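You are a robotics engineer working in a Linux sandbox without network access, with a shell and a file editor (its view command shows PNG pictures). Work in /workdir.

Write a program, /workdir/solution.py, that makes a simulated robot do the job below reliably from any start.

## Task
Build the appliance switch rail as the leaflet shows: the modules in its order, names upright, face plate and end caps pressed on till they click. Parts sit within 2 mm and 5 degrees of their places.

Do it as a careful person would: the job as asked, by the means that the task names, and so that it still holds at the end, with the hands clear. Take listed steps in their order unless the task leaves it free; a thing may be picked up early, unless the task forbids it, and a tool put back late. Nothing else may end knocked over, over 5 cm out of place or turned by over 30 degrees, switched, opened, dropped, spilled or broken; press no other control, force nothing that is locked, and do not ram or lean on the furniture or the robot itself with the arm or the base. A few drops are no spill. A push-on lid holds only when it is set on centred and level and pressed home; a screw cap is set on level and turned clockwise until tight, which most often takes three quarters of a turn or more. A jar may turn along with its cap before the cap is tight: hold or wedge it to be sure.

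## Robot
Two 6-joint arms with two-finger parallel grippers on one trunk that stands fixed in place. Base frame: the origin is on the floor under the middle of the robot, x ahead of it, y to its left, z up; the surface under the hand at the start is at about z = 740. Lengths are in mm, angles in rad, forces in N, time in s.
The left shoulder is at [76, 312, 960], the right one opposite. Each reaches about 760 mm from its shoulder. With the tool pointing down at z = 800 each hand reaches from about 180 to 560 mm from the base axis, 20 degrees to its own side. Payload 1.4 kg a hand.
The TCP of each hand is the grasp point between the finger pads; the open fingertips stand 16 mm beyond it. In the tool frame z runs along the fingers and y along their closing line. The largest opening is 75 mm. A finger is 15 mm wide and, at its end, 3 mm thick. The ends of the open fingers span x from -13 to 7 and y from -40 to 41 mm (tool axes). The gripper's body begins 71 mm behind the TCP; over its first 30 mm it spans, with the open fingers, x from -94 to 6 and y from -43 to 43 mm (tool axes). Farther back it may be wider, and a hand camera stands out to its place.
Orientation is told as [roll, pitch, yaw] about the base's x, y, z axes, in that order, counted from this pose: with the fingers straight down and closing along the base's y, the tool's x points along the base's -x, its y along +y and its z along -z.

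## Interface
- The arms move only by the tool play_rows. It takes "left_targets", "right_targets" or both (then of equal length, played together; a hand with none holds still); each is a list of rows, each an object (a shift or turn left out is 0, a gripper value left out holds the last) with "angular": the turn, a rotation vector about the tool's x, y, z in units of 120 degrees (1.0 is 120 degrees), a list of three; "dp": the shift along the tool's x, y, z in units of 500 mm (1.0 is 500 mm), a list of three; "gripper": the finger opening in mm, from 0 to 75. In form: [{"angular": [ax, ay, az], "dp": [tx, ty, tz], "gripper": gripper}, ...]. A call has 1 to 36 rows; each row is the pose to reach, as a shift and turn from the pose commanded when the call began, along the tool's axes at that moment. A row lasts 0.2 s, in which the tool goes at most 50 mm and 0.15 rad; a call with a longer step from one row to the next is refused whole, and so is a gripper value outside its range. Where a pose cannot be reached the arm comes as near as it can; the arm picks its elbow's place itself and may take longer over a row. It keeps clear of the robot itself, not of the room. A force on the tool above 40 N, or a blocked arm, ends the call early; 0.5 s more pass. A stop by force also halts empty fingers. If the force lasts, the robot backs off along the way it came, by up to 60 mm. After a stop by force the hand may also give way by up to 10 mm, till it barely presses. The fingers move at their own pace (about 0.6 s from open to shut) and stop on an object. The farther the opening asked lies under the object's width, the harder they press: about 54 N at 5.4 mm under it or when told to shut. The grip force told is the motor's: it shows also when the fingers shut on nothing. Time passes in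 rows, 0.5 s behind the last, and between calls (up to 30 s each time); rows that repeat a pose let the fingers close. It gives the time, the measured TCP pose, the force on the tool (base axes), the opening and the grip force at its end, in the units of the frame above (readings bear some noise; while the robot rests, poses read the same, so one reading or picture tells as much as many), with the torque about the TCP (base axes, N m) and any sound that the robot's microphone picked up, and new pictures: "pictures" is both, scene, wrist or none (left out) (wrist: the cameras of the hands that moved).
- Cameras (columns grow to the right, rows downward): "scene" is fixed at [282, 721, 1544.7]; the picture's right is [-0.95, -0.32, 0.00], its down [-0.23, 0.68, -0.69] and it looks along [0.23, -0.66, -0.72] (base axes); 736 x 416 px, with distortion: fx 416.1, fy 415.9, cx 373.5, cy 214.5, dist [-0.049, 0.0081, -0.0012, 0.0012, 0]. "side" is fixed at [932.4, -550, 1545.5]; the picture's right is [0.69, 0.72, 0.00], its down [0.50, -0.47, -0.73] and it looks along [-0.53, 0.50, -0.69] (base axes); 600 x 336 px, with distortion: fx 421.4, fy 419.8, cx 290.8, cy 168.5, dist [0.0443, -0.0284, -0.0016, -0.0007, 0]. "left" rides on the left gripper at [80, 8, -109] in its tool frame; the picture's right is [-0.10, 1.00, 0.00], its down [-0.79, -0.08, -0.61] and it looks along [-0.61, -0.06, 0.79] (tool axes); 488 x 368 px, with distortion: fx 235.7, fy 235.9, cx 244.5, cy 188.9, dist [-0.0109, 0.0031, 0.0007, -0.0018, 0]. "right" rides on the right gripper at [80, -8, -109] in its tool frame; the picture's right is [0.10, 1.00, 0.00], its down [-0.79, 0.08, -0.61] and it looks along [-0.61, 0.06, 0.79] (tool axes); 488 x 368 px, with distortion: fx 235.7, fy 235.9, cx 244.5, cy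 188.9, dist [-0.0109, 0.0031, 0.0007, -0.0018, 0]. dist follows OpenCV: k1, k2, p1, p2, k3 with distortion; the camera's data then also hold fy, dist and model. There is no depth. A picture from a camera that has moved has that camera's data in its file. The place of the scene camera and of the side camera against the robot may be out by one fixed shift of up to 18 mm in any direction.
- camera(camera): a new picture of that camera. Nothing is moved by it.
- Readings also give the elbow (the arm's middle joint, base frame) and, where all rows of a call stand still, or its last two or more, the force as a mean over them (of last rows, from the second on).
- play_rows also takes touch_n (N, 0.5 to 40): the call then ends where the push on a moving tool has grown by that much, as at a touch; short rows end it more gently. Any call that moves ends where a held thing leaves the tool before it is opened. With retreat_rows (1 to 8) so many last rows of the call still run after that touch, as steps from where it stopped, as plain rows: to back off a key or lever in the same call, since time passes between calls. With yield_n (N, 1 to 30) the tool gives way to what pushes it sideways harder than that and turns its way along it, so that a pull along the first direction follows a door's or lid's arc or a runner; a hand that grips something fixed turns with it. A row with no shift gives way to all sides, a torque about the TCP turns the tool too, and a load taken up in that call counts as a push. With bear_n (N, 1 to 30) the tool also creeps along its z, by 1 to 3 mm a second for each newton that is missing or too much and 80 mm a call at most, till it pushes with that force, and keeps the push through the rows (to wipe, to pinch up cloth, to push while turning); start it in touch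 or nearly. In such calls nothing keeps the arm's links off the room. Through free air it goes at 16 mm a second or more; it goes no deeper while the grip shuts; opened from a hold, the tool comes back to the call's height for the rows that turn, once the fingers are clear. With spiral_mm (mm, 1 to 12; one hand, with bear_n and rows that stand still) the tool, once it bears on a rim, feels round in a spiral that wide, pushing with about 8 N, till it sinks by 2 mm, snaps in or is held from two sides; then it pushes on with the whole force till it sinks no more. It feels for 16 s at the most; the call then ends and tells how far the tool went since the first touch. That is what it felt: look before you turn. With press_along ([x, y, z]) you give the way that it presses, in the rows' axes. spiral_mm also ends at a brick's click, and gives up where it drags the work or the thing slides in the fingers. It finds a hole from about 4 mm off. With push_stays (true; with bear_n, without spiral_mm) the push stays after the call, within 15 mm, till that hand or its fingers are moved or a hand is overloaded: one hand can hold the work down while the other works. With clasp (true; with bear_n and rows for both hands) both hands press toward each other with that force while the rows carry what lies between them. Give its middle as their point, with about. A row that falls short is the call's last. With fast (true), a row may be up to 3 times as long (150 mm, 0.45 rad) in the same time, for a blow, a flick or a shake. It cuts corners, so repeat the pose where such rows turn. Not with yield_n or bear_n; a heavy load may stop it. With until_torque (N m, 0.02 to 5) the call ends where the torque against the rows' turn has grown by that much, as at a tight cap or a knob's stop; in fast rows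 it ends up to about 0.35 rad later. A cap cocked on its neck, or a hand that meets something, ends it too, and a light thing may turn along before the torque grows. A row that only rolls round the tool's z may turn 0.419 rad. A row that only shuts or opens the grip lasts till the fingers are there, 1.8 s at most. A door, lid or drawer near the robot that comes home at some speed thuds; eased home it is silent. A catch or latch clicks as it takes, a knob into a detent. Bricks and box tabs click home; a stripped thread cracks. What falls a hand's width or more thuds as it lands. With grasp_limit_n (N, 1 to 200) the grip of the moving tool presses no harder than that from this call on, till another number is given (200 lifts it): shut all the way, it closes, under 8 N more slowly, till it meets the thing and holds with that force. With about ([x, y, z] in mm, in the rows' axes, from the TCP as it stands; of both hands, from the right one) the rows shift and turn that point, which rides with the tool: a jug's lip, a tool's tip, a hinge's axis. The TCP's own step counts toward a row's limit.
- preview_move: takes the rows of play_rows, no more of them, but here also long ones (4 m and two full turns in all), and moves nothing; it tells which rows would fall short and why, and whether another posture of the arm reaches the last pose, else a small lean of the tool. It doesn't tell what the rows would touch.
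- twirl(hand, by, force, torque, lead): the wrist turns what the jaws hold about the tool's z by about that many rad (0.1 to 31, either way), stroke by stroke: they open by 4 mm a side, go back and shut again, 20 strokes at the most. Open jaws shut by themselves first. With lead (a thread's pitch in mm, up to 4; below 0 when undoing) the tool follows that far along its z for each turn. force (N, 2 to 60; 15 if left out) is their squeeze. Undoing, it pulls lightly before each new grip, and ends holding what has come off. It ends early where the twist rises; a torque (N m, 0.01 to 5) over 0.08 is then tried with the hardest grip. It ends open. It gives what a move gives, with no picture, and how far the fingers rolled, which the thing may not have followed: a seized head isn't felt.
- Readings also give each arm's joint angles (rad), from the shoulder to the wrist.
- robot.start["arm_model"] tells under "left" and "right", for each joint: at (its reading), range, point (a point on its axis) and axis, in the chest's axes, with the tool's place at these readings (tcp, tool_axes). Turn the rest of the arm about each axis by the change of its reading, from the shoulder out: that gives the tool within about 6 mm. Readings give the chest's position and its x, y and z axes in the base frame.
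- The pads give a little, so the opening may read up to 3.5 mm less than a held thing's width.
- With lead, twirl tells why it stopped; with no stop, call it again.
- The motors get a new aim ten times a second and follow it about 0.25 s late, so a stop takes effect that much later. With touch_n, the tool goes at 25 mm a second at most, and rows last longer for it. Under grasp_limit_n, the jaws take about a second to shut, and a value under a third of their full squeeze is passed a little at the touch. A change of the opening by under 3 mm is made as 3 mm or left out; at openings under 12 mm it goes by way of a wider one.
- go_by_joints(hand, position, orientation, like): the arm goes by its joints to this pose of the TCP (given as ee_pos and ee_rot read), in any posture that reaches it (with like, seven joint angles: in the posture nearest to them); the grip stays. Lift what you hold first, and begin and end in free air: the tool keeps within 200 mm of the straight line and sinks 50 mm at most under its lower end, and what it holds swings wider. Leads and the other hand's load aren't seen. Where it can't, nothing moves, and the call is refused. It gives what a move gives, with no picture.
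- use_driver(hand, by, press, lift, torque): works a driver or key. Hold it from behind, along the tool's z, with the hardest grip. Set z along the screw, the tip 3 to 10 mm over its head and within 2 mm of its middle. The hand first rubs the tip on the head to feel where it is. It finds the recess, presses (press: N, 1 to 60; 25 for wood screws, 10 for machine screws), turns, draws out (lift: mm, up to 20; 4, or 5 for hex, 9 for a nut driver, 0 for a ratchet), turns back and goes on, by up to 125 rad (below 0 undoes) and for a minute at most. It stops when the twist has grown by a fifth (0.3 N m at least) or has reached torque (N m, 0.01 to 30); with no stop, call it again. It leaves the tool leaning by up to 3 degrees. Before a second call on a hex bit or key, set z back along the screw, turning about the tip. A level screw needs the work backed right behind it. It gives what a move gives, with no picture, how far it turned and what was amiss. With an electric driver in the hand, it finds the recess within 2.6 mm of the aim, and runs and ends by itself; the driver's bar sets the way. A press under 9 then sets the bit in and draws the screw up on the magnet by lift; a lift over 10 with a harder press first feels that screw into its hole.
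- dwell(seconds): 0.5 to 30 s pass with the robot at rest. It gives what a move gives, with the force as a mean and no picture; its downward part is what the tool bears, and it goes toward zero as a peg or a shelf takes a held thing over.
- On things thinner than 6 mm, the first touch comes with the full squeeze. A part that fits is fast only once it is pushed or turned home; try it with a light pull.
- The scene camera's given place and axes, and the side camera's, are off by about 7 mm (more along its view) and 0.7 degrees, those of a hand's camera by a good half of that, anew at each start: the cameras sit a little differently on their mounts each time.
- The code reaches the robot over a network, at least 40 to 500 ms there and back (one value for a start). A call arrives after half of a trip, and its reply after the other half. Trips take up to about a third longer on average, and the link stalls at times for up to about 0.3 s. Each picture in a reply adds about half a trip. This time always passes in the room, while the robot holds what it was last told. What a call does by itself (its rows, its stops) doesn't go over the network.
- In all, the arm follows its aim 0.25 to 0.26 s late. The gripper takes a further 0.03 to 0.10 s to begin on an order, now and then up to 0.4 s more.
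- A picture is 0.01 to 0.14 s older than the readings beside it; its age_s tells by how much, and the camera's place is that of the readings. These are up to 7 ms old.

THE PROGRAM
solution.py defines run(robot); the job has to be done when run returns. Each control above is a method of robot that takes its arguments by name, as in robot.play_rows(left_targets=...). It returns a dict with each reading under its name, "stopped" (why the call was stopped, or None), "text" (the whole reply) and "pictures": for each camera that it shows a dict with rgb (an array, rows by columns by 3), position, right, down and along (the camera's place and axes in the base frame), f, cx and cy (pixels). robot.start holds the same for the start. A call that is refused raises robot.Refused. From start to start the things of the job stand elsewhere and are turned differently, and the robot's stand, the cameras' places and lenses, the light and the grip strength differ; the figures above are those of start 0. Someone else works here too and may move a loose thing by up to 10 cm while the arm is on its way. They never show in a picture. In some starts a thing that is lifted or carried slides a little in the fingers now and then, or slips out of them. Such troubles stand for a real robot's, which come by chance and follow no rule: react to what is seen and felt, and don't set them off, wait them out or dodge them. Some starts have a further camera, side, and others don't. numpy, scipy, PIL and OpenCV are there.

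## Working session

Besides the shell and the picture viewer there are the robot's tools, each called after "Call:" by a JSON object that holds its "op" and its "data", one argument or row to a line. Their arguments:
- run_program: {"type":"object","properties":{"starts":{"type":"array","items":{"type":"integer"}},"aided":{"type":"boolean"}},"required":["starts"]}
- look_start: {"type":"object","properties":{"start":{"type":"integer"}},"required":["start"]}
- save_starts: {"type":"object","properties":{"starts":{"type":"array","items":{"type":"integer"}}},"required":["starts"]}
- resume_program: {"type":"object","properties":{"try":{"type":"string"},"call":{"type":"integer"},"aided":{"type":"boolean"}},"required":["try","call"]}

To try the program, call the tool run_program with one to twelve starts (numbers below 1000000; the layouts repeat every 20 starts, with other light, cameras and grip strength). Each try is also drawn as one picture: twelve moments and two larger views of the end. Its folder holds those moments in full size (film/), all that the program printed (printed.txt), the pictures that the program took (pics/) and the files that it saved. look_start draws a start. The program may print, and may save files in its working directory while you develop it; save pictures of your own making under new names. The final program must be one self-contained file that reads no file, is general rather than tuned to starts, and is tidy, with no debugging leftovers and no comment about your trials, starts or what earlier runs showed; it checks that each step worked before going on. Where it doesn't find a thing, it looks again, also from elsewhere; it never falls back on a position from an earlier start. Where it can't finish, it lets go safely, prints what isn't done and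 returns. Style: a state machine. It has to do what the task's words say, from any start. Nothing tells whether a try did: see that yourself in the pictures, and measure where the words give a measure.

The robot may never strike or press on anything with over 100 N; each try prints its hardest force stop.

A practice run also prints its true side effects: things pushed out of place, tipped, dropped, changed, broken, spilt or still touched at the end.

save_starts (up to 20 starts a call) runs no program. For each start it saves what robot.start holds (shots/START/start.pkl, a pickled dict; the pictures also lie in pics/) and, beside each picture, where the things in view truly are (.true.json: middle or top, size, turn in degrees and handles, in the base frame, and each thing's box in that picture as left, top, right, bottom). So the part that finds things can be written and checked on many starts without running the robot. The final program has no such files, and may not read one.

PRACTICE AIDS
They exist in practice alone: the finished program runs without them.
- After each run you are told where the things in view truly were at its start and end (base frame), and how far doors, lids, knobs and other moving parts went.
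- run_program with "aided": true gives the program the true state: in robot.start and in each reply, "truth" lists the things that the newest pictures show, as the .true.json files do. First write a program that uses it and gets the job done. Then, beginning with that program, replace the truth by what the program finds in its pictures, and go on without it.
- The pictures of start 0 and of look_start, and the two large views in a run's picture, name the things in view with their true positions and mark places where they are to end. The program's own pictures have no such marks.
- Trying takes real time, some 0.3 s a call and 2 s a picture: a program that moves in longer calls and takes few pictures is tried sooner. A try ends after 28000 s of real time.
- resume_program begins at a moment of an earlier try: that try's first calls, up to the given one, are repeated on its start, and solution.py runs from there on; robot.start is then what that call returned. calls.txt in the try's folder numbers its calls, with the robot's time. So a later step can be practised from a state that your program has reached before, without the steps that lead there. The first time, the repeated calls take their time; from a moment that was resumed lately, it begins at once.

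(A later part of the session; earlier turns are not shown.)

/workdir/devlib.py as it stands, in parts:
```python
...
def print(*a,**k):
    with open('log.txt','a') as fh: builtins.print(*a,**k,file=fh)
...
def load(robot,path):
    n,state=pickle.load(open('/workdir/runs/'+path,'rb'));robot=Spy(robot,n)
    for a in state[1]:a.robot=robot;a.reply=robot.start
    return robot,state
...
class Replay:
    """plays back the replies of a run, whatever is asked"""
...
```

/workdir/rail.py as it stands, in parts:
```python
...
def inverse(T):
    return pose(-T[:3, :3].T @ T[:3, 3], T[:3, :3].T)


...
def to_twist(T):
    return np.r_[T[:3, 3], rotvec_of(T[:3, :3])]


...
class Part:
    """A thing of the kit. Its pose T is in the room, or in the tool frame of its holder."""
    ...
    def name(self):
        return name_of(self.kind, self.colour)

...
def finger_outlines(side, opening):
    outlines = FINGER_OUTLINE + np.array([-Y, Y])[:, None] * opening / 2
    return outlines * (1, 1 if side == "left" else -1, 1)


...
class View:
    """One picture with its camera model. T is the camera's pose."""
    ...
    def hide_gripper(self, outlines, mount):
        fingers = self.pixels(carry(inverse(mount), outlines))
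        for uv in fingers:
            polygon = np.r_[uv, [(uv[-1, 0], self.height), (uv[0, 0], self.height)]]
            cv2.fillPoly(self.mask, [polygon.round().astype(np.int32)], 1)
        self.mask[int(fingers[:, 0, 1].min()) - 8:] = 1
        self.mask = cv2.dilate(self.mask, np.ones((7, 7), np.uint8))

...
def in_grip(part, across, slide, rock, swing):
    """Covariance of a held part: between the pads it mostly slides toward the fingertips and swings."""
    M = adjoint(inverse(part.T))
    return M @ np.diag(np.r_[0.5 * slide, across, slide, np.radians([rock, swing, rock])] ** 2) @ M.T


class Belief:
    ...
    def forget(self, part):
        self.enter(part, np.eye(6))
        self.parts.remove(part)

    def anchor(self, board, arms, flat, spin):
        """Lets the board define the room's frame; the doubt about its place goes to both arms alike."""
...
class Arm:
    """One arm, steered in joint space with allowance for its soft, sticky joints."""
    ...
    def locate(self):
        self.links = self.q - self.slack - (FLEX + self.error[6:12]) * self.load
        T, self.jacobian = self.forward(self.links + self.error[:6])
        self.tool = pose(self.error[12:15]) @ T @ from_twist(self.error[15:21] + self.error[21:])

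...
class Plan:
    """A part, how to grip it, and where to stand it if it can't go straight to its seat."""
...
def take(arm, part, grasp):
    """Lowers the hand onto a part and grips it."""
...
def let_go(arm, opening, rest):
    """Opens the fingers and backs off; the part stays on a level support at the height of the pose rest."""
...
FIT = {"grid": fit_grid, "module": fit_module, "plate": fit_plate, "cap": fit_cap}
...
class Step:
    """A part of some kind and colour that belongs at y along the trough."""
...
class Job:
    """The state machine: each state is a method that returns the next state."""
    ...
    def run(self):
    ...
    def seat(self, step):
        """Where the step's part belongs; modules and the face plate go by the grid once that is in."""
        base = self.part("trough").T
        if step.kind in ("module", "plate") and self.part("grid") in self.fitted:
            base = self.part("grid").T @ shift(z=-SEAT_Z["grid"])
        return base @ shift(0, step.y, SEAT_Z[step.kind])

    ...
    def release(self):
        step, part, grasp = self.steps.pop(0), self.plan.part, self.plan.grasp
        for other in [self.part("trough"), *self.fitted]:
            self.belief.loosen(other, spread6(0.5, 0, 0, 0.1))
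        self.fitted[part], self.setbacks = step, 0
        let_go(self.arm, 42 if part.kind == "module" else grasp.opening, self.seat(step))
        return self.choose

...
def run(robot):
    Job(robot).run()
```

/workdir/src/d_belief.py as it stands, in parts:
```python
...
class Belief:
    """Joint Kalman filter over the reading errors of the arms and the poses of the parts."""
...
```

```bash
cd /workdir; f=runs/023_start308/log.txt; n=$(grep -n "TROUBLE the fuse didn't" $f | head -1 | cut -d: -f1); sed -n "$((n-12)),$((n+62))p" $f | sed -E 's/board:[0-9]+\/[0-9.]+ //; s/ cpu [0-9.]+//; s/t=None//' | cut -c1-210
```

```text
## pick call 211  fuse
look 213 right corr [-0.5  1.1 -0.8 -0.1 -0.5  0.3] fuse:142/0.90 cap:120/0.91
look 215 right corr [-1.6 -1.   0.2 -0.1 -0.1 -0.2] fuse:135/0.87 cap:120/0.95
look 217 right corr [ 0.2 -0.1  0.3 -0.  -0.   0.1] fuse:134/0.86 cap:120/0.95
look 219 right corr [ 0.8  0.1 -0.1  0.  -0.  -0. ] fuse:143/0.94 cap:120/0.95
look 221 right corr [-0.7 -0.5 -0.8  0.   0.  -0.1] fuse:135/0.95 cap:120/0.94
## fit call 222 t=393.1 fuse
look 224 right corr [ 1.  -0.3  0.4  0.1  0.4 -0.1] trough:252/0.87 grid:173/0.94 plate:96/0.93 blue:64/0.73 green:18/0.44 fuse:72/1.00 fuse:62/0.98 yellow:24/0.92 fuse:98/0.95 red:76/0.76
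look 226 right corr [ 0.1 -0.2 -0.1  0.   0.1  0.1] trough:247/0.88 grid:172/0.92 plate:79/0.91 blue:64/0.66 green:19/0.68 fuse:68/1.00 fuse:64/1.00 yellow:53/0.96 fuse:98/0.90 red:73/0.75
look 228 right corr [ 0.2 -0.3 -0.4  0.  -0.   0. ] trough:243/0.91 grid:168/0.89 plate:84/0.94 blue:65/0.66 green:19/0.63 fuse:74/1.00 fuse:65/1.00 yellow:55/0.96 fuse:98/0.89 red:72/0.75
look 230 right corr [ 0.1  1.8  1.6 -0.1  0.  -0. ] trough:224/0.75 grid:139/0.96 blue:50/0.78 green:20/0.95 fuse:41/1.00 fuse:49/1.00 yellow:46/0.91 fuse:98/0.90
## recover call 230  fuse
   TROUBLE the fuse didn't go in
   off [-8.9 -8.4 28.5 -1.6  0.2 -0.9] clicked False open 29.0
look 232 right corr [-0.9  0.5  0.6  0.  -0.  -0.1] trough:263/0.83 grid:187/0.94 plate:61/0.85 blue:50/0.86 green:30/0.50 fuse:52/1.00 fuse:49/1.00 yellow:20/0.90 fuse:99/0.95 red:58/0.76
## fit call 232  fuse
look 234 right corr [ 1.3 -0.9 -0.7  0.2  0.1  0.2] trough:259/0.88 grid:225/0.77 plate:151/0.89 blue:77/0.73 green:25/0.60 fuse:77/1.00 fuse:57/1.00 fuse:99/0.92 cap:21/1.00 red:76/0.78
look 236 right corr [-0.5 -0.3 -0.2 -0.1 -0.  -0.1] trough:246/0.87 grid:186/0.78 plate:106/0.91 blue:71/0.69 green:21/0.67 fuse:74/1.00 fuse:65/1.00 yellow:50/0.96 fuse:99/0.94 red:72/0.58
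look 238 right corr [-0.3 -0.5 -0.4  0.  -0.  -0. ] trough:242/0.90 grid:179/0.83 plate:94/0.90 blue:66/0.68 green:20/0.70 fuse:74/0.99 fuse:65/1.00 yellow:52/0.96 fuse:99/0.91 red:72/0.57
look 240 right corr [ 0.9  1.1  0.3 -0.2  0.   0.1] trough:235/0.80 grid:132/0.97 plate:16/0.75 blue:61/0.79 fuse:25/1.00 fuse:44/1.00 fuse:52/1.00 yellow:49/0.94 fuse:99/0.86
## recover call 240  fuse
   TROUBLE the fuse didn't go in
   off [-5.6 -7.3 28.  -1.2 -0.2 -1. ] clicked False open 29.0
look 242 right corr [-0.6  0.1  0.4  0.1  0.  -0.1] trough:249/0.89 grid:178/0.91 plate:63/0.92 blue:63/0.79 green:21/0.33 fuse:65/1.00 fuse:62/1.00 yellow:17/1.00 fuse:99/0.93 red:75/0.73
## fit call 242  fuse
look 244 right corr [ 0.7 -0.5  0.1  0.1 -0.   0.1] trough:252/0.90 grid:186/0.85 plate:123/0.92 blue:64/0.77 green:19/0.74 fuse:77/1.00 fuse:59/1.00 yellow:19/0.89 fuse:99/0.94 red:76/0.64
look 246 right corr [-0.6 -0.6 -0.6  0.  -0.  -0.1] trough:249/0.88 grid:192/0.77 plate:111/0.90 blue:76/0.66 green:21/0.86 fuse:73/1.00 fuse:73/1.00 yellow:49/0.96 fuse:99/0.93 red:72/0.71
look 248 right corr [ 0.3  0.4  0.7 -0.1  0.  -0.1] trough:241/0.85 grid:172/0.90 plate:79/0.87 blue:61/0.75 fuse:74/1.00 fuse:17/1.00 fuse:64/1.00 yellow:56/0.96 fuse:99/0.88 red:72/0.65
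look 250 right corr [-0.7  0.3  0.3 -0.  -0.  -0. ] trough:243/0.88 grid:184/0.85 plate:90/0.90 blue:63/0.65 green:18/0.61 fuse:74/1.00 fuse:65/1.00 yellow:55/0.95 fuse:99/0.89 red:73/0.73
look 252 right corr [ 0.6 -0.3 -0.8  0.2 -0.1  0. ] trough:228/0.79 grid:132/0.93 blue:60/0.78 fuse:16/1.00 fuse:44/1.00 fuse:52/0.98 yellow:48/0.96 fuse:99/0.90
## recover call 252  fuse
   TROUBLE the fuse didn't go in
   off [-7.6 -9.4 27.9 -1.7  0.5 -1.3] clicked False open 29.0
look 254 right corr [0.2 0.3 1.  0.  0.1 0. ] trough:261/0.84 grid:184/0.95 plate:34/0.88 blue:51/0.86 fuse:62/1.00 fuse:51/1.00 yellow:35/0.94 fuse:99/0.92 red:63/0.67
## fit call 254  fuse
look 256 right corr [ 0.  -0.2 -0.3  0.   0.   0.1] trough:253/0.88 grid:204/0.80 plate:143/0.82 blue:76/0.79 green:22/0.55 fuse:77/1.00 fuse:60/0.97 fuse:99/0.93 red:76/0.76
look 258 right corr [ 0.6 -0.6 -0.8 -0.  -0.   0. ] trough:254/0.83 grid:192/0.86 plate:104/0.89 blue:76/0.71 green:19/0.79 fuse:74/0.99 fuse:76/1.00 yellow:49/1.00 fuse:99/0.89 red:73/0.73
look 260 right corr [-0.8  0.4  0.6 -0.2 -0.  -0.1] trough:228/0.72 grid:141/0.98 blue:39/0.92 green:21/1.00 fuse:42/1.00 fuse:49/0.98 yellow:45/0.91 fuse:99/0.91
## recover call 260  fuse
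   TROUBLE the fuse didn't go in
   off [-11.4 -10.1  28.2  -2.2   1.1  -1.1] clicked False open 29.0
look 262 right corr [-0.4  0.8  0.4  0.1  0.1 -0. ] trough:263/0.83 grid:188/0.89 plate:56/0.75 blue:51/0.82 green:31/0.55 fuse:59/1.00 fuse:50/1.00 yellow:16/1.00 fuse:99/0.92 red:63/0.67
## fit call 262  fuse
look 264 right corr [ 0.7 -0.3 -0.3 -0.   0.1  0.1] trough:257/0.87 grid:226/0.78 plate:154/0.89 blue:76/0.76 green:25/0.72 fuse:77/1.00 fuse:57/1.00 fuse:99/0.90 cap:28/1.00 red:75/0.69
look 266 right corr [-0.1 -0.4 -0.5 -0.1 -0.  -0.1] trough:247/0.87 grid:193/0.79 plate:122/0.89 blue:76/0.66 green:22/0.73 fuse:74/1.00 fuse:73/0.99 yellow:39/0.95 fuse:99/0.91 red:73/0.64
look 268 right corr [-0.6 -0.2 -0.3  0.  -0.1  0. ] trough:246/0.88 grid:173/0.92 plate:91/0.86 blue:64/0.69 green:19/0.37 fuse:74/1.00 fuse:64/1.00 yellow:54/0.94 fuse:99/0.91 red:73/0.63
look 270 right corr [-0.2 -0.3 -0.4 -0.1  0.   0. ] trough:160/0.93 grid:90/1.00 green:31/1.00 fuse:39/1.00 fuse:38/1.00 yellow:58/0.98 fuse:57/0.74
## release call 270  fuse
   off [-0.7 -0.3  0.5 -0.8  0.3  0.1] clicked False open 29.0
look 273 right corr [-0.5  0.9  1.4 -0.   0.  -0.1] trough:344/0.81 grid:251/0.79 plate:77/0.68 blue:77/0.74 green:81/0.89 fuse:77/1.00 fuse:79/1.00 fuse:77/0.99 yellow:79/0.91 fuse:102/0.79 red:37/0.57
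   after [-0.3 -0.5  0.  -0.   0.   0. ] 102 0.79
## choose call 273  face plate
   plan face plate left merit 0.85 cost 0.000 at [388.1 214.5 740.6   0.   -0.    0.2] 
## pick call 273  face plate
look 276 left corr [-1.6  1.7 -1.5  0.2  0.  -0.1] trough:106/0.88 grid:23/1.00 plate:544/0.99
look 278 left corr [ 0.4  0.1 -0.2 -0.1  0.  -0. ] trough:65/0.80 plate:548/0.94
## fit call 279 t=492.1 face plate
   [call 280 ] STOPPED stopped in row 5 (left hand): the held thing left the tool; the commanded pose is now the measured one
## recover call 280 t=493.7 face plate
   TROUBLE the left arm was stopped: stopped in row 5 (left hand): the held thing left the tool; the commanded pose is now the measured one
   off [-76.3 138.5  36.3  -0.   -2.    0.1] clicked False open 0.0
## choose call 283 t=498.6 face plate
## search call 283 t=498.6 face plate
look 285 left corr [ 1.4 -1.   0.3  0.2 -0.3  0.1] trough:365/0.84 grid:128/0.83 green:76/0.92 fuse:59/0.92 fuse:77/0.96 fuse:30/1.00 yellow:60/0.85 fuse:76/0.87 cap:109/0.93 red:100/0.90
   missing [] gland 1 [('trough', [483.0, 46.0, 753.0, 0.0], 0.84), ('end cap', [493.0, 445.0, 754.0, 0.0], 0.93), ('end cap', [493.0, -355.0, 753.0, -0.0], 0.0), ('face plate', [391.0, 218.0, 740.0, 0.0], 0.92
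## choose call 285  face plate
   plan face plate left merit 0.85 cost 0.000 at [391.3 218.5 739.9   0.   -0.1   0.2] 
## pick call 285  face plate
look 287 left corr [-0.   0.8 -0.1 -0.3  0.2  0. ] trough:86/0.94 grid:24/0.46 plate:550/1.00
look 289 left corr [-0.4  0.  -0.2 -0.1  0.1  0.1] trough:56/0.93 plate:554/0.94
## fit call 290 t=513.8 face plate
look 292 left corr [ 0.7  0.1  0.5  0.2 -0.1  0.2] trough:18/1.00 blue:44/0.89 green:39/0.72 fuse:42/0.86 fuse:43/0.98 fuse:50/0.98 yellow:41/0.93 fuse:29/0.79 plate:499/0.92
look 294 left corr [ 0.7 -0.5  0.5  0.1  0.   0. ] blue:26/0.92 green:35/0.91 fuse:24/1.00 fuse:33/0.85 fuse:36/0.89 yellow:32/0.88 fuse:36/1.00 plate:499/0.89
look 296 left corr [ 0.3 -0.1  0.3  0.1  0.   0. ] blue:23/0.96 green:25/0.80 fuse:27/0.96 fuse:29/0.97 fuse:33/0.91 yellow:29/0.97 fuse:26/0.69 plate:500/0.88
look 298 left corr [-0.4 -0.1 -0.1  0.  -0.   0. ] blue:25/0.88 green:25/0.84 fuse:34/1.00 fuse:28/0.71 fuse:27/0.89 yellow:26/0.81 fuse:25/0.68 plate:501/0.88
```

```bash
cd /workdir && cat > lg.sh <<'E'
#!/bin/sh
# compact log: lg.sh run [from-call to-call]
grep -v "^look\|^RES\|start \[\|spiral" runs/$1/log.txt | sed -E 's/ cpu [0-9.]+//; s/t=None//; s/merit [0-9.]+ cost//' | cut -c1-${2:-150}
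E
chmod +x lg.sh; for r in runs/023*; do echo "${r#runs/023_start}"; grep -A1 TROUBLE $r/log.txt | grep -v "^--\|^look\|^##" | sed -E 's/ +/ /g; s/clicked False//; s/TROUBLE the //; s/; the commanded.*//' | paste -sd' ' | cut -c1-900; done; grep -h "heard" runs/023*/log.txt | sed -E 's/.*\] //' | sort | uniq -c
```

```text
307

308
 red module isn't where it was  fuse didn't go in  off [-8.9 -8.4 28.5 -1.6 0.2 -0.9]  open 29.0  fuse didn't go in  off [-5.6 -7.3 28. -1.2 -0.2 -1. ]  open 29.0  fuse didn't go in  off [-7.6 -9.4 27.9 -1.7 0.5 -1.3]  open 29.0  fuse didn't go in  off [-11.4 -10.1 28.2 -2.2 1.1 -1.1]  open 29.0  left arm was stopped: stopped in row 5 (left hand): the held thing left the tool  off [-76.3 138.5 36.3 -0. -2. 0.1]  open 0.0  end cap didn't go in  off [-6.1 -2.7 7.7 -0.6 0.8 -0.1]  open 52.8
309
 fuse isn't where it was  fingers didn't close on the fuse
310
 red module didn't go in  off [-7.2 9.1 27.4 1.6 0.6 0.9]  open 29.0
311
 blue module didn't go in  off [-8.8 12.7 27.5 2.6 0.5 0.7]  open 28.8
312
 grid didn't go in  off [19.3 3.4 7.9 0.3 -4.1 1.6]  open 60.0  grid didn't go in  off [20.1 2.8 8.1 0.2 -4.2 1.9]  open 60.0  grid didn't go in  off [ 2. -5.3 -0.4 -0.3 -0.3 -0. ]  open 60.0  grid didn't go in  off [-2.4 -4.7 0.4 -0.2 0. 0.5]  open 60.0  left arm was stopped: stopped in row 4 (left hand): the held thing left the tool  off [-77.9 143.6 37.3 -0.2 -1.9 1.3]  open 0.0  end cap didn't go in  off [-6. 2.3 8.9 0.1 0.8 0.3]  open 52.8  end cap didn't go in  off [-5.8 1.7 8.8 0.3 0.8 0.3]  open 52.8  end cap didn't go in  off [-6.5 1.7 8.6 0.1 0.7 0.1]  open 52.8  end cap didn't go in  off [-7.8 2.8 8.7 0.4 1. 0.4]  open 52.8  end cap didn't go in  off [-7.6 3. 8.6 0.7 0.8 0.3]  open 52.8
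314
 fingers didn't close on the red module  red module didn't go in  off [-7.7 8.2 27.3 1.8 0.8 1.1]  open 29.0  green module isn't where it was
315
 left arm was stopped: stopped in row 5 (left hand): the held thing left the tool  off [38.6 -3.9 35.1 0.1 -0.1 0.4]  open 0.0  red module didn't go in  off [-6.4 9.6 27.5 1.5 0.6 1.1]  open 28.9
316
 red module didn't go in  off [-8.8 10.8 27.8 2.2 0.9 0.9]  open 28.9  blue module isn't where it was  end cap didn't go in  off [-5.7 -1.7 7.8 -0.4 0.5 -0.3]  open 52.9
317
 end cap didn't go in  off [-1.8 -0.7 8.9 -0.1 0.1 -0.1]  open 52.8
318
 red module didn't go in  off [-7.5 8.3 27.8 1.4 0.5 1.1]  open 29.1  fingers didn't close on the end cap  end cap didn't go in  off [-3.8 -0.9 7.5 0.3 0.1 -0.3]  open 53.1  end cap didn't go in  off [-8.6 -2.7 7.1 -0.5 1.3 -0.3]  open 53.1
319
 end cap didn't go in  off [-6.2 -2.6 8.1 -0.1 0.6 -0.3]  open 52.9
     36 heard: snap
```

```bash
cd /workdir && python3 - <<'E'
import cv2,numpy as np
ims=[cv2.imread(f'runs/023_start308/o{n}.jpg')[170:560,280:700] for n in(224,228,230)]+[cv2.imread(f'runs/023_start312/'+f)[170:560,280:700] for f in []]
cv2.imwrite('v/a.jpg',np.hstack(ims))
E
./lg.sh 023_start312 | sed -n 1,40p | grep -v "missing" | head -32
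```

```text
## survey call 0 t=0.0 
## choose call 16  
## read_leaflet call 16  
## choose call 18  grid
   plan face plate left  0.000 at [655.4  44.4 760.3  -0.    0.   -0. ] [390. 215. 740.   0.   0.   0.]
## pick call 18  grid
## put_aside call 35 t=53.5 grid
## choose call 42  grid
   plan grid left  0.000 at [566.9  50.3 761.8  -0.5  -0.2  -1.2] 
## pick call 42  grid
## fit call 49 t=75.6 grid
## recover call 61  grid
   TROUBLE the grid didn't go in
   off [19.3  3.4  7.9  0.3 -4.1  1.6] clicked False open 60.0
## fit call 63  grid
## recover call 71  grid
   TROUBLE the grid didn't go in
   off [20.1  2.8  8.1  0.2 -4.2  1.9] clicked False open 60.0
## fit call 73  grid
## recover call 81  grid
   TROUBLE the grid didn't go in
   off [ 2.  -5.3 -0.4 -0.3 -0.3 -0. ] clicked False open 60.0
## fit call 83  grid
## recover call 95  grid
   TROUBLE the grid didn't go in
   off [-2.4 -4.7  0.4 -0.2  0.   0.5] clicked False open 60.0
## fit call 97  grid
## release call 105  grid
   off [-2.3  0.6  0.2 -0.1 -0.3  0.6] clicked False open 60.0
   after [-2.6  0.8  0.2 -0.1  0.1  0.9] 766 0.95
## choose call 108  red module
   plan red module right  0.000 at [ 493.4 -225.1  752.9   -0.1    0.1   -0.2] [390. -75. 740.   0.   0.   0.]
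```

View /workdir/v/a.jpg

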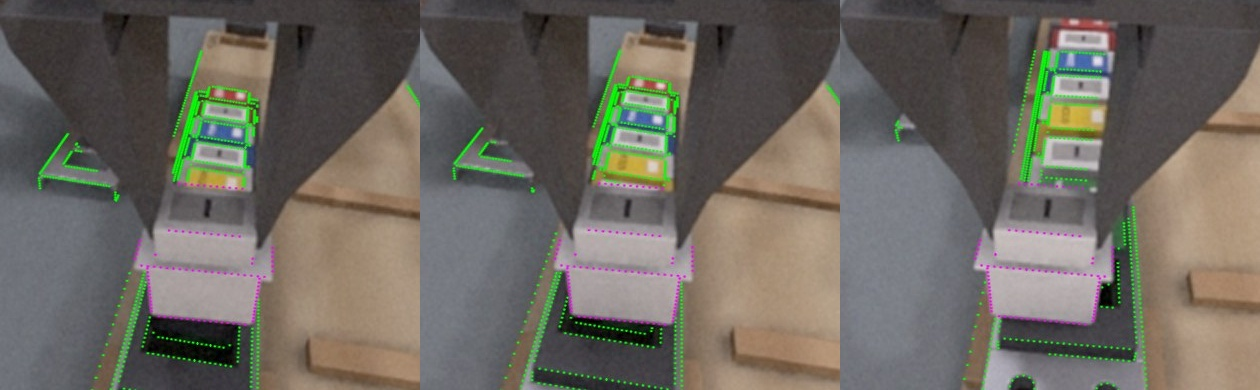

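```bash
cd /workdir && sed -n 1,44p runs/023_start312/log.txt | sed -E 's/ cpu [0-9.]+//; s/t=None//' | cut -c1-520 | cut -c1-480 | awk '{print substr($0,1,/missing/?520:150)}'; python3 - <<'E'
import cv2,numpy as np,glob
fs=[f'runs/023_start312/o{n:03d}.jpg' for n in(20,34,44,51,57,61)]
import os
ims=[cv2.resize(cv2.imread(f),None,fx=.55,fy=.55,interpolation=cv2.INTER_AREA) if os.path.exists(f) else np.zeros((405,537,3),np.uint8) for f in fs]
cv2.imwrite('v/a.jpg',np.vstack([np.hstack(ims[:3]),np.hstack(ims[3:])]))
E
```

```text
## survey call 0 t=0.0 
look 4 right corr [ 1.7 -1.5 -4.2  1.1 -0.4  0.1] board:301/0.96
look 6 right corr [-1.4 -0.8  3.6  0.3  0.3 -0.2] board:305/1.00
look 8 right corr [-0.1 -0.6 -0.5  0.  -0.1  0.2] board:233/0.96
look 12 left corr [11.3  1.1 -3.3  1.   4.7  2.6] board:316/0.81
look 14 left corr [-13.4   5.9   0.6  -0.6   0.3   0.6] board:298/0.71
look 16 left corr [-2.6 -8.   2.5  0.3  0.9 -1. ] board:225/0.86
   missing [] gland 1 [('trough', [484.0, 46.0, 752.0, 0.0], 0.94), ('grid', [572.0, 46.0, 760.0, -0.0], 0.89), ('face plate', [655.0, 44.0, 760.0, -0.0], 0.82), ('fuse', [493.0, -290.0, 752.0, 1.0], 0.87), ('green module', [493.0, -160.0, 752.0, 2.0], 0.87), ('red module', [493.0, -225.0, 752.0, -0.0], 0.82), ('yellow module', [496.0, 315.0, 752.0, 4.0], 0.7), ('fuse', [568.0, -325.0, 752.0, -1.0], 0.68), ('blue module', [577.0, 417.0, 752.0, -0.0], 0.64), ('fuse', [494.0, 2
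## choose call 16  
## read_leaflet call 16  
## choose call 18  grid
   plan face plate left merit 1.64 cost 0.000 at [655.4  44.4 760.3  -0.    0.   -0. ] [390. 215. 740.   0.   0.   0.]
## pick call 18  grid
look 20 left corr [10.4 -0.1 14.9 -1.6  1.9  1.3] board:47/0.72 grid:216/0.94 plate:569/0.78
look 22 left corr [ 2.2  0.7  0.2  0.  -0.2 -0.1] board:41/0.83 grid:177/0.88 plate:609/0.74
look 24 left corr [-0.1 -0.2 -0.4 -0.2 -0.  -0.1] board:39/0.92 grid:194/0.90 plate:602/0.80
look 26 left corr [ 0.5 -0.1 -0.2 -0.1 -0.  -0.1] board:36/0.97 grid:177/0.90 plate:603/0.84
look 28 left corr [-1.4 -0.  -1.7 -0.  -0.  -0. ] board:48/0.85 grid:187/0.92 plate:566/0.92
look 30 left corr [-0.5  0.  -0.2 -0.  -0.  -0. ] board:45/0.93 grid:205/0.98 plate:560/0.88
look 32 left corr [-0.1 -0.   0.1 -0.  -0.  -0. ] board:45/0.93 grid:197/0.94 plate:558/0.88
look 34 left corr [ 0.2  0.2 -0.1 -0.1  0.   0. ] board:42/0.95 grid:229/0.90 plate:530/0.88
## put_aside call 35 t=53.5 grid
look 37 left corr [ 0.6  1.8 -0.1 -0.   0.4 -0.1] board:59/0.92 trough:250/0.85 grid:50/0.74 plate:504/0.96 yellow:136/0.80 cap:117/0.94
look 42 left corr [ 1.9 -0.1  5.2 -0.1 -0.3 -0.1] board:143/0.90 trough:326/0.81 grid:354/0.81 plate:599/0.97 yellow:140/0.78 cap:120/0.94
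## choose call 42  grid
   plan grid left merit 0.85 cost 0.000 at [566.9  50.3 761.8  -0.5  -0.2  -1.2] 
## pick call 42  grid
look 44 left corr [ 2.1  4.5  0.1  0.3 -0.6  0.3] board:87/0.99 trough:197/0.99 grid:860/0.96
look 46 left corr [ 0.2  0.1  0.6 -0.  -0.   0. ] board:83/0.98 trough:187/0.99 grid:848/0.96
look 48 left corr [-0.1  0.1  0.  -0.1 -0.2  0. ] board:71/0.90 trough:171/0.94 grid:627/0.98
## fit call 49 t=75.6 grid
look 51 left corr [ 4.3  6.5 -3.  -0.   0.5 -0.1] board:203/0.57 trough:366/0.88 grid:750/0.93 green:32/0.81
look 53 left corr [-0.8 -1.8  0.2 -0.3 -0.   0.1] board:188/0.72 trough:297/0.74 grid:750/0.94 plate:23/0.00 green:25/0.28
look 55 left corr [ 0.7 -0.1  2.2 -0.4 -0.  -0.4] board:188/0.64 trough:291/0.70 grid:750/0.93 plate:32/0.00 green:23/0.78
look 57 left corr [ 0.2 -0.4  0.3 -0.   0.  -0. ] board:191/0.71 trough:302/0.69 grid:750/0.93 plate:26/0.00 green:26/0.73
look 59 left corr [-0.5  0.2  0.1 -0.  -0.  -0. ] board:193/0.66 trough:322/0.75 grid:750/0.92 green:26/0.81
look 61 left corr [-3.4 -2.4  0.9  0.5 -0.5  0.1] board:98/0.38 trough:236/0.94 grid:749/0.92
## recover call 61  grid
   TROUBLE the grid didn't go in
   off [19.3  3.4  7.9  0.3 -4.1  1.6] clicked False open 60.0
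look 63 left corr [ 2.6 -0.7  0.   0.2  0.3 -0. ] trough:619/0.81 grid:749/0.96
## fit call 63  grid
look 65 left corr [-0.2  5.4 -4.7 -0.3  0.3 -0. ] board:135/0.48 trough:398/0.84 grid:749/0.92 green:27/0.74
look 67 left corr [-0.  -0.4  2.5 -0.3 -0.1  0.1] board:187/0.63 trough:318/0.79 grid:749/0.92 green:18/0.83
```

View /workdir/v/a.jpg

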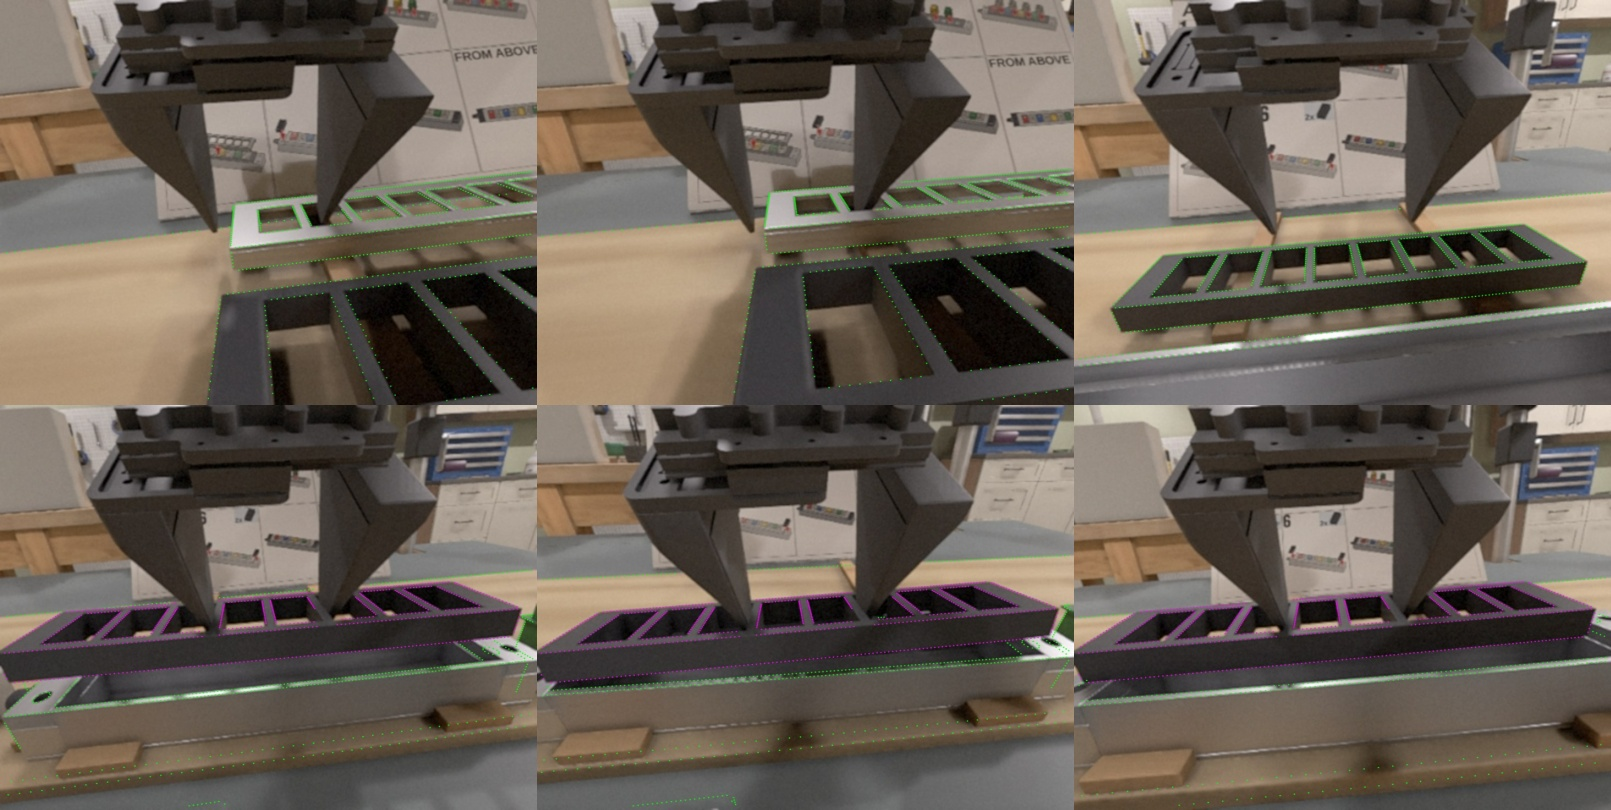

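```bash
cd /workdir && cat >> devlib.py <<'E'

# ---- event record for offline re-filtering
EV=dict(list=None,quiet=0,file=None)
def ev(*e):
    if EV['quiet']:return
    if EV['list'] is not None:EV['list'].append(e)
    elif os.getcwd()!='/workdir':
        with open('events.pkl','ab') as fh:pickle.dump(e,fh)
def armstate(a):return a.side,a.q.copy(),a.slack.copy(),a.load.copy(),a.opening
def pid(p):
    if not hasattr(p,'uid'):p.uid=int(time.time()*1e6)%10**12+id(p)%997
    return p.uid
_l2=Arm.look
def look(self,*a,**k):
    EV['quiet']+=1
    try:v=_l2(self,*a,**k)
    finally:EV['quiet']-=1
    pic=dict(rgb=cv2.imencode('.png',v.rgb)[1],f=v.focal[0],fy=v.focal[1],cx=v.centre[0]+.5,cy=v.centre[1]+.5,dist=v.dist)
    job=EV.get('job');ev('look',self.robot.n,armstate(self),pic,bool(k.get('touching')),(job.steps[0].kind,job.steps[0].y) if job and job.steps else None)
    return v
Arm.look=look
_enter,_loosen,_forget=Belief.enter,Belief.loosen,Belief.forget
def enter(s,t,cov):
    import sys
    who=sys._getframe(1).f_code.co_name;job=EV.get('job')
    if isinstance(t,Part) and job:ev('enter',who,pid(t),t.kind,t.colour,t.T.copy(),cov,armstate(job.arm),job.plan and (job.plan.grasp.T,job.plan.grasp.tip),job.fitted[t].y if t in job.fitted else None)
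    _enter(s,t,cov)
def loosen(s,t,cov):
    import sys
    if isinstance(t,Part):ev('loosen',sys._getframe(1).f_code.co_name,pid(t),cov)
    _loosen(s,t,cov)
Belief.enter,Belief.loosen=enter,loosen
_run=Job.run
def jobrun(s):EV['job']=s;_run(s)
Job.run=jobrun
def events(run):
    out=[];fh=open(f'/workdir/runs/{run}/events.pkl','rb')
    while True:
        try:out.append(pickle.load(fh))
        except EOFError:return out
E
cat > mkev.py <<'E'
"""makes events.pkl of an old run by exact replay"""
import sys,importlib.util
RUN,code=sys.argv[1:3]
spec=importlib.util.spec_from_file_location('rail',code);m=importlib.util.module_from_spec(spec);sys.modules['rail']=m;spec.loader.exec_module(m)
import devlib
from devlib import *
devlib._l2=devlib._look;EV['list']=[];m.print=lambda *a:None
rb=Replay(RUN);job=Job(rb)
if RUN.startswith('023'):
    def stop(*a):raise AssertionError('caps')
    FIT['cap']=stop
try:job.run()
except AssertionError as e:print('diverged',e)
with open(f'runs/{RUN}/events.pkl','wb') as fh:
    for e in EV['list']:pickle.dump(e,fh)
print(RUN,len(EV['list']),rb.n,len(rb.log))
E
time (ls runs | grep "^023\|^019" | xargs -P2 -I{} sh -c 'r={}; OMP_NUM_THREADS=1 OPENBLAS_NUM_THREADS=1 python3 mkev.py $r tmp/rail$(echo $r | cut -c1-3).py 2>&1 | tail -1'); for r in runs/0{19,23}*; do echo -n "${r#runs/} "; grep "^look" $r/log.txt | head -6 | grep -o "board:[0-9]*/[0-9.]*" | cut -d/ -f2 | paste -sd' '; done
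```

```text
019_start101 264 308 308
019_start100 287 342 342
019_start102 255 284 284
019_start103 258 296 296
019_start104 251 289 289
019_start113 259 298 298
023_start307 202 237 319
023_start308 252 318 447
023_start309 220 270 336
023_start310 206 239 328
023_start311 213 255 329
023_start312 249 314 491
023_start314 228 284 381
023_start315 224 276 316
023_start316 220 267 394
023_start317 220 269 391
023_start318 226 277 430
023_start319 202 237 366
019_start100 0.95 0.97 0.91 0.92 0.92 0.94
019_start101 0.98 0.98 0.95 0.96 0.99 0.96
019_start102 0.95 0.99 0.96 0.94 0.98 0.95
019_start103 0.96 0.97 0.95 0.96 0.98 0.94
019_start104 0.97 0.99 0.96 0.96 0.99 0.94
019_start113 0.95 0.95 0.93 0.94 0.95 0.94
023_start307 0.93 0.99 0.95 0.97 0.97 0.92
023_start308 0.99 0.98 0.93 0.94 0.97 0.95
023_start309 0.95 0.95 0.93 0.93 0.93 0.93
023_start310 0.97 0.98 0.95 0.97 0.97 0.96
023_start311 0.98 0.99 0.97 0.79 0.95 0.96
023_start312 0.96 1.00 0.96 0.81 0.71 0.86
023_start314 0.96 0.98 0.95 0.96 0.99 0.96
023_start315 0.99 0.99 0.97 0.96 0.99 0.96
023_start316 0.97 0.99 0.94 0.96 0.98 0.95
023_start317 0.94 0.98 0.96 0.95 0.98 0.95
023_start318 0.95 0.97 0.95 0.94 0.98 0.95
023_start319 0.98 0.99 0.95 0.97 0.98 0.95
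real	5m38.359s
user	10m46.301s
sys	0m7.452s
```

```bash
cd /workdir && cat > refil.py <<'E'
"""re-runs the filter of rail.py on recorded events. usage: refil.py run [max looks] [-v]"""
import sys,pickle,os,time,numpy as np,cv2
import importlib.util
code=os.environ.get('CODE','rail.py')
spec=importlib.util.spec_from_file_location('rail',code);rail=importlib.util.module_from_spec(spec);sys.modules['rail']=rail;spec.loader.exec_module(rail)
from rail import *
np.set_printoptions(precision=1,suppress=True,linewidth=200)
def tw(T):
    t=to_twist(T);return np.r_[t[:3],np.degrees(t[3:])]
def events(run):
    out=[];fh=open(f'runs/{run}/events.pkl','rb')
    while True:
        try:out.append(pickle.load(fh))
        except EOFError:return out
def refilter(run,most=999,verbose=False,hook=None):
    class R:start=pickle.load(open(f'runs/{run}/start.pkl','rb'))
    job=Job(R);B=job.belief;arms={a.side:a for a in job.arms};P={};out=[]
    rail.home_in=rail.back_off=lambda *a,**k:None
    Arm.grip=lambda *a,**k:None;look=Arm.look
    def setarm(st):
        a=arms[st[0]];a.q,a.slack,a.load,a.opening=st[1:];a.locate();job.arm=a;return a
    E=events(run)
    for k,e in enumerate(E):
        if e[0]=='enter':
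            _,who,uid,kind,colour,T,cov,st,grasp,fy=e
            if who=='anchor':job.board=P[uid]=Part('board',T);B.anchor(job.board,job.arms,14,1.2)
            elif who in('discover','pick'):
                if uid in P:P[uid].T=T
                else:P[uid]=Part(kind,T,colour)
                B.enter(P[uid],cov)
            elif who=='forget':
                p=P[uid]
                if p.holder:p.T,p.holder.held,p.holder=p.world,None,None
                B.forget(p)
            elif who=='take':
                a=setarm(st);g=type('G',(),dict(T=grasp[0],tip=grasp[1],width=a.opening+1,opening=0));take(a,P[uid],g)
            elif who=='let_go':
                a=setarm(st);p=P[uid];Arm.look=lambda *a,**k:None
                if fy is None:let_go(a,0,T)
                else:
                    job.steps=[Step(kind,colour,fy)];job.plan=Plan(0,p,type('G',(),dict(opening=0)));job.release()
                Arm.look=look
        elif e[0]=='loosen':
            _,who,uid,cov=e
            if who=='bring':B.loosen(P[uid],in_grip(P[uid],0.1,0.8,0.2,1.2))
            if who=='recover':B.loosen(P[uid],in_grip(P[uid],0.3,2.0,0.5,4.0))
        else:
            _,n,st,pic,touching,step=e;a=setarm(st)
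            def snap():
                v=View(dict(pic,rgb=cv2.imdecode(pic['rgb'],1),right=X,down=Y,along=Z,position=0*X))
                v.hide_gripper(finger_outlines(a.side,a.opening),a.mount);v.T=a.camera;return v
            a.snap=snap;before=a.tool.copy();t=time.process_time();v=a.look(touching=touching);t=time.process_time()-t
            parts=[p for p in B.parts if p.holder in(None,a)];st_=[p for p in parts if not p.holder and p.seen]
            score=np.average([p.match for p in st_],weights=[np.sqrt(p.seen) for p in st_]) if st_ else 1
            off=tw(inverse(job.seat(Step(step[0],None,step[1])))@a.held.world) if touching else None
            tr=[p for p in B.parts if p.kind=='trough']
            out.append(dict(n=n,side=a.side,score=score,off=off,kind=a.held and a.held.kind,cpu=t,trough=tw(inverse(job.board.T)@tr[0].T)+(84,0,0,0,0,0) if tr else None,corr=tw(inverse(before)@a.tool),grip=a.held and a.held.T.copy(),hm=a.held and a.held.match))
            if verbose:print(n,a.side[0],out[-1]['corr'],f'{score:.2f}',' '.join(f'{p.name[:3] if p.kind!="plate" else "pl"}:{p.seen}/{p.match:.2f}' for p in parts if p.seen>40),'' if off is None else off[:3],f'{t:.1f}s')
            if hook:hook(n,job,v,parts)
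            if len(out)>=most:break
    return out
if __name__=='__main__':
    run=sys.argv[1];most=int(sys.argv[2]) if len(sys.argv)>2 else 999
    out=refilter(run,most,'-v' in sys.argv)
    if most<=6:print(run,' '.join(f"{o['score']:.2f}" for o in out),f"{sum(o['cpu'] for o in out):.0f}s");sys.exit()
    sc=np.array([o['score'] for o in out]);tr=np.array([o['trough'] for o in out if o['trough'] is not None])
    offs=np.array([o['off'][:3] for o in out if o['off'] is not None and o['off'][2]<(6 if o['kind']!='module' else 15)])
    print(run[:3],run[-3:],f'score mean {sc.mean():.3f} p5 {np.percentile(sc,5):.2f} min {sc.min():.2f}','trough max',np.abs(tr).max(0)[:3],'off rms',np.sqrt((offs**2).mean(0)),'max',np.abs(offs).max(0),f"cpu {sum(o['cpu'] for o in out):.0f}")
    pickle.dump(out,open(f'tmp/rf_{run}.pkl','wb'))
E
cat > rfall.sh <<'E'
#!/bin/sh
# rfall.sh pattern [max looks]
cd /workdir; ls runs | grep -E "$1" | xargs -P2 -I{} sh -c "OMP_NUM_THREADS=1 OPENBLAS_NUM_THREADS=1 python3 refil.py {} $2 2>&1 | tail -3" | sort
E
chmod +x rfall.sh; time ./rfall.sh "^023|^019"
```

```text
019 100 score mean 0.874 p5 0.77 min 0.72 trough max [5.2 2.4 0.6] off rms [0.6 0.7 1.2] max [1.5 1.5 2.7] cpu 37
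019 101 score mean 0.918 p5 0.84 min 0.74 trough max [5.3 2.2 0.5] off rms [0.5 1.  1.3] max [0.7 2.8 3.8] cpu 24
019 102 score mean 0.923 p5 0.86 min 0.81 trough max [2.6 2.  0.6] off rms [0.4 0.9 0.8] max [1.  2.6 1.4] cpu 23
019 103 score mean 0.934 p5 0.88 min 0.85 trough max [3.  1.4 0.7] off rms [0.4 0.9 1.3] max [0.7 2.7 3.6] cpu 23
019 104 score mean 0.925 p5 0.86 min 0.75 trough max [4.1 1.1 0.9] off rms [0.5 0.9 1.3] max [0.9 2.6 3.7] cpu 24
019 113 score mean 0.883 p5 0.79 min 0.70 trough max [3.8 2.  0.6] off rms [0.4 1.  1.2] max [0.9 2.3 2.8] cpu 29
023 307 score mean 0.917 p5 0.84 min 0.81 trough max [6.  1.7 0.5] off rms [0.3 0.5 0.7] max [0.5 0.8 1.1] cpu 18
023 308 score mean 0.898 p5 0.83 min 0.75 trough max [3.9 2.3 0.5] off rms [0.9 0.4 0.6] max [2.4 0.9 1.1] cpu 29
023 309 score mean 0.865 p5 0.75 min 0.71 trough max [4.4 2.1 0.6] off rms [0.5 0.6 0.9] max [0.9 0.9 1.2] cpu 32
023 310 score mean 0.919 p5 0.86 min 0.79 trough max [5.5 7.2 0.5] off rms [0.4 0.5 0.6] max [0.6 1.2 1.2] cpu 19
023 311 score mean 0.938 p5 0.88 min 0.79 trough max [1.2 2.3 0.6] off rms [0.6 0.5 0.6] max [1.1 1.3 0.9] cpu 21
023 312 score mean 0.850 p5 0.62 min 0.56 trough max [ 6.7 11.3  1.3] off rms [1.4 2.2 1.1] max [3.6 5.6 1.8] cpu 33
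023 314 score mean 0.893 p5 0.79 min 0.66 trough max [4.1 1.6 0.6] off rms [0.5 0.6 0.8] max [0.8 1.1 1.4] cpu 28
023 315 score mean 0.933 p5 0.87 min 0.83 trough max [2.  1.9 0.6] off rms [0.5 0.5 0.7] max [0.8 0.8 1. ] cpu 21
023 316 score mean 0.908 p5 0.83 min 0.71 trough max [3.4 1.  0.8] off rms [0.4 0.6 0.9] max [0.6 1.  1.5] cpu 21
023 317 score mean 0.899 p5 0.83 min 0.78 trough max [6.  1.9 1. ] off rms [0.8 0.5 0.7] max [2.2 0.9 1.2] cpu 20
023 318 score mean 0.903 p5 0.81 min 0.78 trough max [3.2 1.6 0.7] off rms [0.4 0.5 0.7] max [0.8 0.9 1.1] cpu 23
023 319 score mean 0.919 p5 0.85 min 0.80 trough max [3.2 1.3 0.7] off rms [0.5 0.4 0.6] max [0.9 0.8 1. ] cpu 16
real	3m50.630s
user	7m19.720s
sys	0m6.310s
```

```bash
cd /workdir && python3 - <<'E'
import pickle,numpy as np
np.set_printoptions(precision=1,suppress=True,linewidth=200)
for r in('023_start307','023_start310','023_start317'):
    o=pickle.load(open(f'tmp/rf_{r}.pkl','rb'))
    print(r,' '.join(f"{x['n']}{x['side'][0]}:{x['trough'][0]:.1f},{x['trough'][1]:.1f}" for x in o[6:22]), '...',o[-1]['trough'])
E
python3 refil.py 023_start307 20 -v | head -20 | cut -c1-170
```

```text
023_start307 20l:0.7,-0.7 22l:0.7,-0.7 24l:0.7,-0.7 26l:0.7,-0.7 28l:0.7,-0.7 31l:3.5,-1.7 36l:6.0,-1.3 38l:1.0,-1.1 40l:1.0,-1.2 42l:1.1,-1.1 45l:0.6,-0.2 47l:0.5,-0.3 49l:0.5,-0.3 51l:0.5,-0.2 53l:0.5,-0.2 55l:0.4,0.1 ... [-0.7  0.4  0.5 -0.   0.1  0. ]
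023_start310 20l:1.1,0.9 22l:1.1,0.9 25l:2.4,6.1 30l:5.5,6.3 32l:0.1,7.0 34l:0.1,7.2 37l:0.6,1.9 39l:0.6,1.3 41l:0.5,1.4 43l:0.5,1.4 45l:0.5,1.3 48l:0.9,1.2 51r:0.9,1.0 53r:0.9,0.9 55r:0.9,0.9 57r:0.9,0.8 ... [-0.4  1.   0.5 -0.   0.  -0. ]
023_start317 20l:0.6,0.6 22l:0.6,0.6 24l:0.6,0.6 26l:0.6,0.6 29l:0.6,-0.1 34l:6.0,-0.9 36l:0.5,-0.5 38l:0.5,-0.6 41l:0.5,0.2 43l:0.5,0.0 45l:0.5,0.1 47l:0.5,-0.0 49l:3.2,1.1 52l:3.0,1.0 55r:3.0,0.9 57r:3.1,1.0 ... [-0.9  1.6  0.8  0.1  0.2  0.1]
4 r [-12.2  -0.3   6.5   0.8   2.1  -3.9] 0.93 boa:310/0.93  0.3s
6 r [-0.6  0.1  0.3  0.5  0.1 -0.3] 0.99 boa:313/0.99  0.1s
8 r [-1.   1.4  0.5 -0.  -0.   0.2] 0.95 boa:237/0.95  0.1s
12 l [ 7.9  0.3 -0.3 -0.6  2.   2.5] 0.97 boa:304/0.97  0.3s
14 l [-3.2  1.4 -0.1 -0.6  0.2  0.3] 0.97 boa:303/0.97  0.1s
16 l [ 0.7  0.6 -0.7 -0.1  0.  -0.3] 0.92 boa:225/0.92  0.1s
20 l [-0.   1.   0.7  0.   0.3  0.2] 0.96 gri:152/0.99 pl:610/0.94  0.3s
22 l [-0.3 -0.8 -0.1 -0.   0.2  0.1] 0.93 boa:42/0.90 gri:215/0.97 pl:545/0.90  0.2s
24 l [ 1.1 -1.2  0.5  0.   0.1  0.1] 0.91 gri:208/0.95 pl:536/0.90  0.2s
26 l [ 0.   1.4  0.4 -0.   0.  -0.1] 0.93 boa:42/0.88 gri:182/0.96 pl:551/0.92  0.2s
28 l [-0.7  0.1 -0.4  0.  -0.   0. ] 0.92 boa:41/0.95 gri:208/0.95 pl:535/0.90  0.2s
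31 l [-1.   1.2 -0.4  0.3 -0.5 -0.3] 0.86 boa:59/0.95 tro:321/0.89 gri:101/0.71 pl:513/0.94 yel:141/0.79 end:110/0.95  0.7s
36 l [ 1.  -0.3  0.9 -0.1  0.1  0.2] 0.89 boa:156/0.95 tro:349/0.88 gri:337/0.86 pl:607/0.96 yel:141/0.77 end:120/0.96  0.3s
38 l [ 0.4  0.4  0.5 -0.1 -0.   0.2] 0.98 boa:86/1.00 tro:193/0.98 gri:860/0.98  0.5s
40 l [-0.3  0.4 -0.3 -0.1  0.  -0.1] 0.96 boa:70/0.99 tro:165/0.97 gri:765/0.95  0.3s
42 l [-0.4 -0.1  0.   0.  -0.  -0. ] 0.99 boa:66/0.98 tro:165/0.99 gri:612/0.99  0.3s
45 l [ 1.4 -0.2 -0.1  0.   0.   0.1] 0.95 boa:139/0.90 tro:343/0.98 gri:731/0.97  0.4s
47 l [-0.8  0.3 -0.2 -0.  -0.1 -0.2] 0.95 boa:180/0.94 tro:288/0.97 gri:731/0.93  0.3s
49 l [ 0.9 -0.   0.7  0.   0.1  0.1] 0.96 boa:178/0.96 tro:280/0.96 gri:732/0.94  0.3s
51 l [ 0.1 -0.2  0.  -0.  -0.   0. ] 0.93 boa:182/0.96 tro:293/0.94 gri:733/0.93  0.3s/workdir/refil.py:68: RuntimeWarning: Mean of empty slice.
  print(run[:3],run[-3:],f'score mean {sc.mean():.3f} p5 {np.percentile(sc,5):.2f} min {sc.min():.2f}','trough max',np.abs(tr).max(0)[:3],'off rms',np.sqrt((offs**2).mean(0)),'max',np.abs(offs).max(0),f"cpu {sum(o['cpu'] for o in out):.0f}")
numpy/_core/_methods.py:144: RuntimeWarning: invalid value encountered in scalar divide
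  ret = ret.dtype.type(ret / rcount)
Traceback (most recent call last):
  File "/workdir/refil.py", line 68, in <module>
    print(run[:3],run[-3:],f'score mean {sc.mean():.3f} p5 {np.percentile(sc,5):.2f} min {sc.min():.2f}','trough max',np.abs(tr).max(0)[:3],'off rms',np.sqrt((offs**2).mean(0)),'max',np.abs(offs).max(0),f"cpu {sum(o['cpu'] for o in out):.0f}")
                                                                                                                                                                                       ~~~~~~~~~~~~~~~~^^^
ValueError: zero-size array to reduction operation maximum which has no identity
```

```bash
cd /workdir && python3 - <<'E'
import cv2,numpy as np
ims=[cv2.imread(f) for f in('runs/023_start307/o036.jpg','runs/023_start317/o049.jpg')]
cv2.imwrite('v/a.jpg',np.hstack([ims[0][100:736,200:976],ims[1][100:736,:800]]))
E
```

```text
(no output)
```

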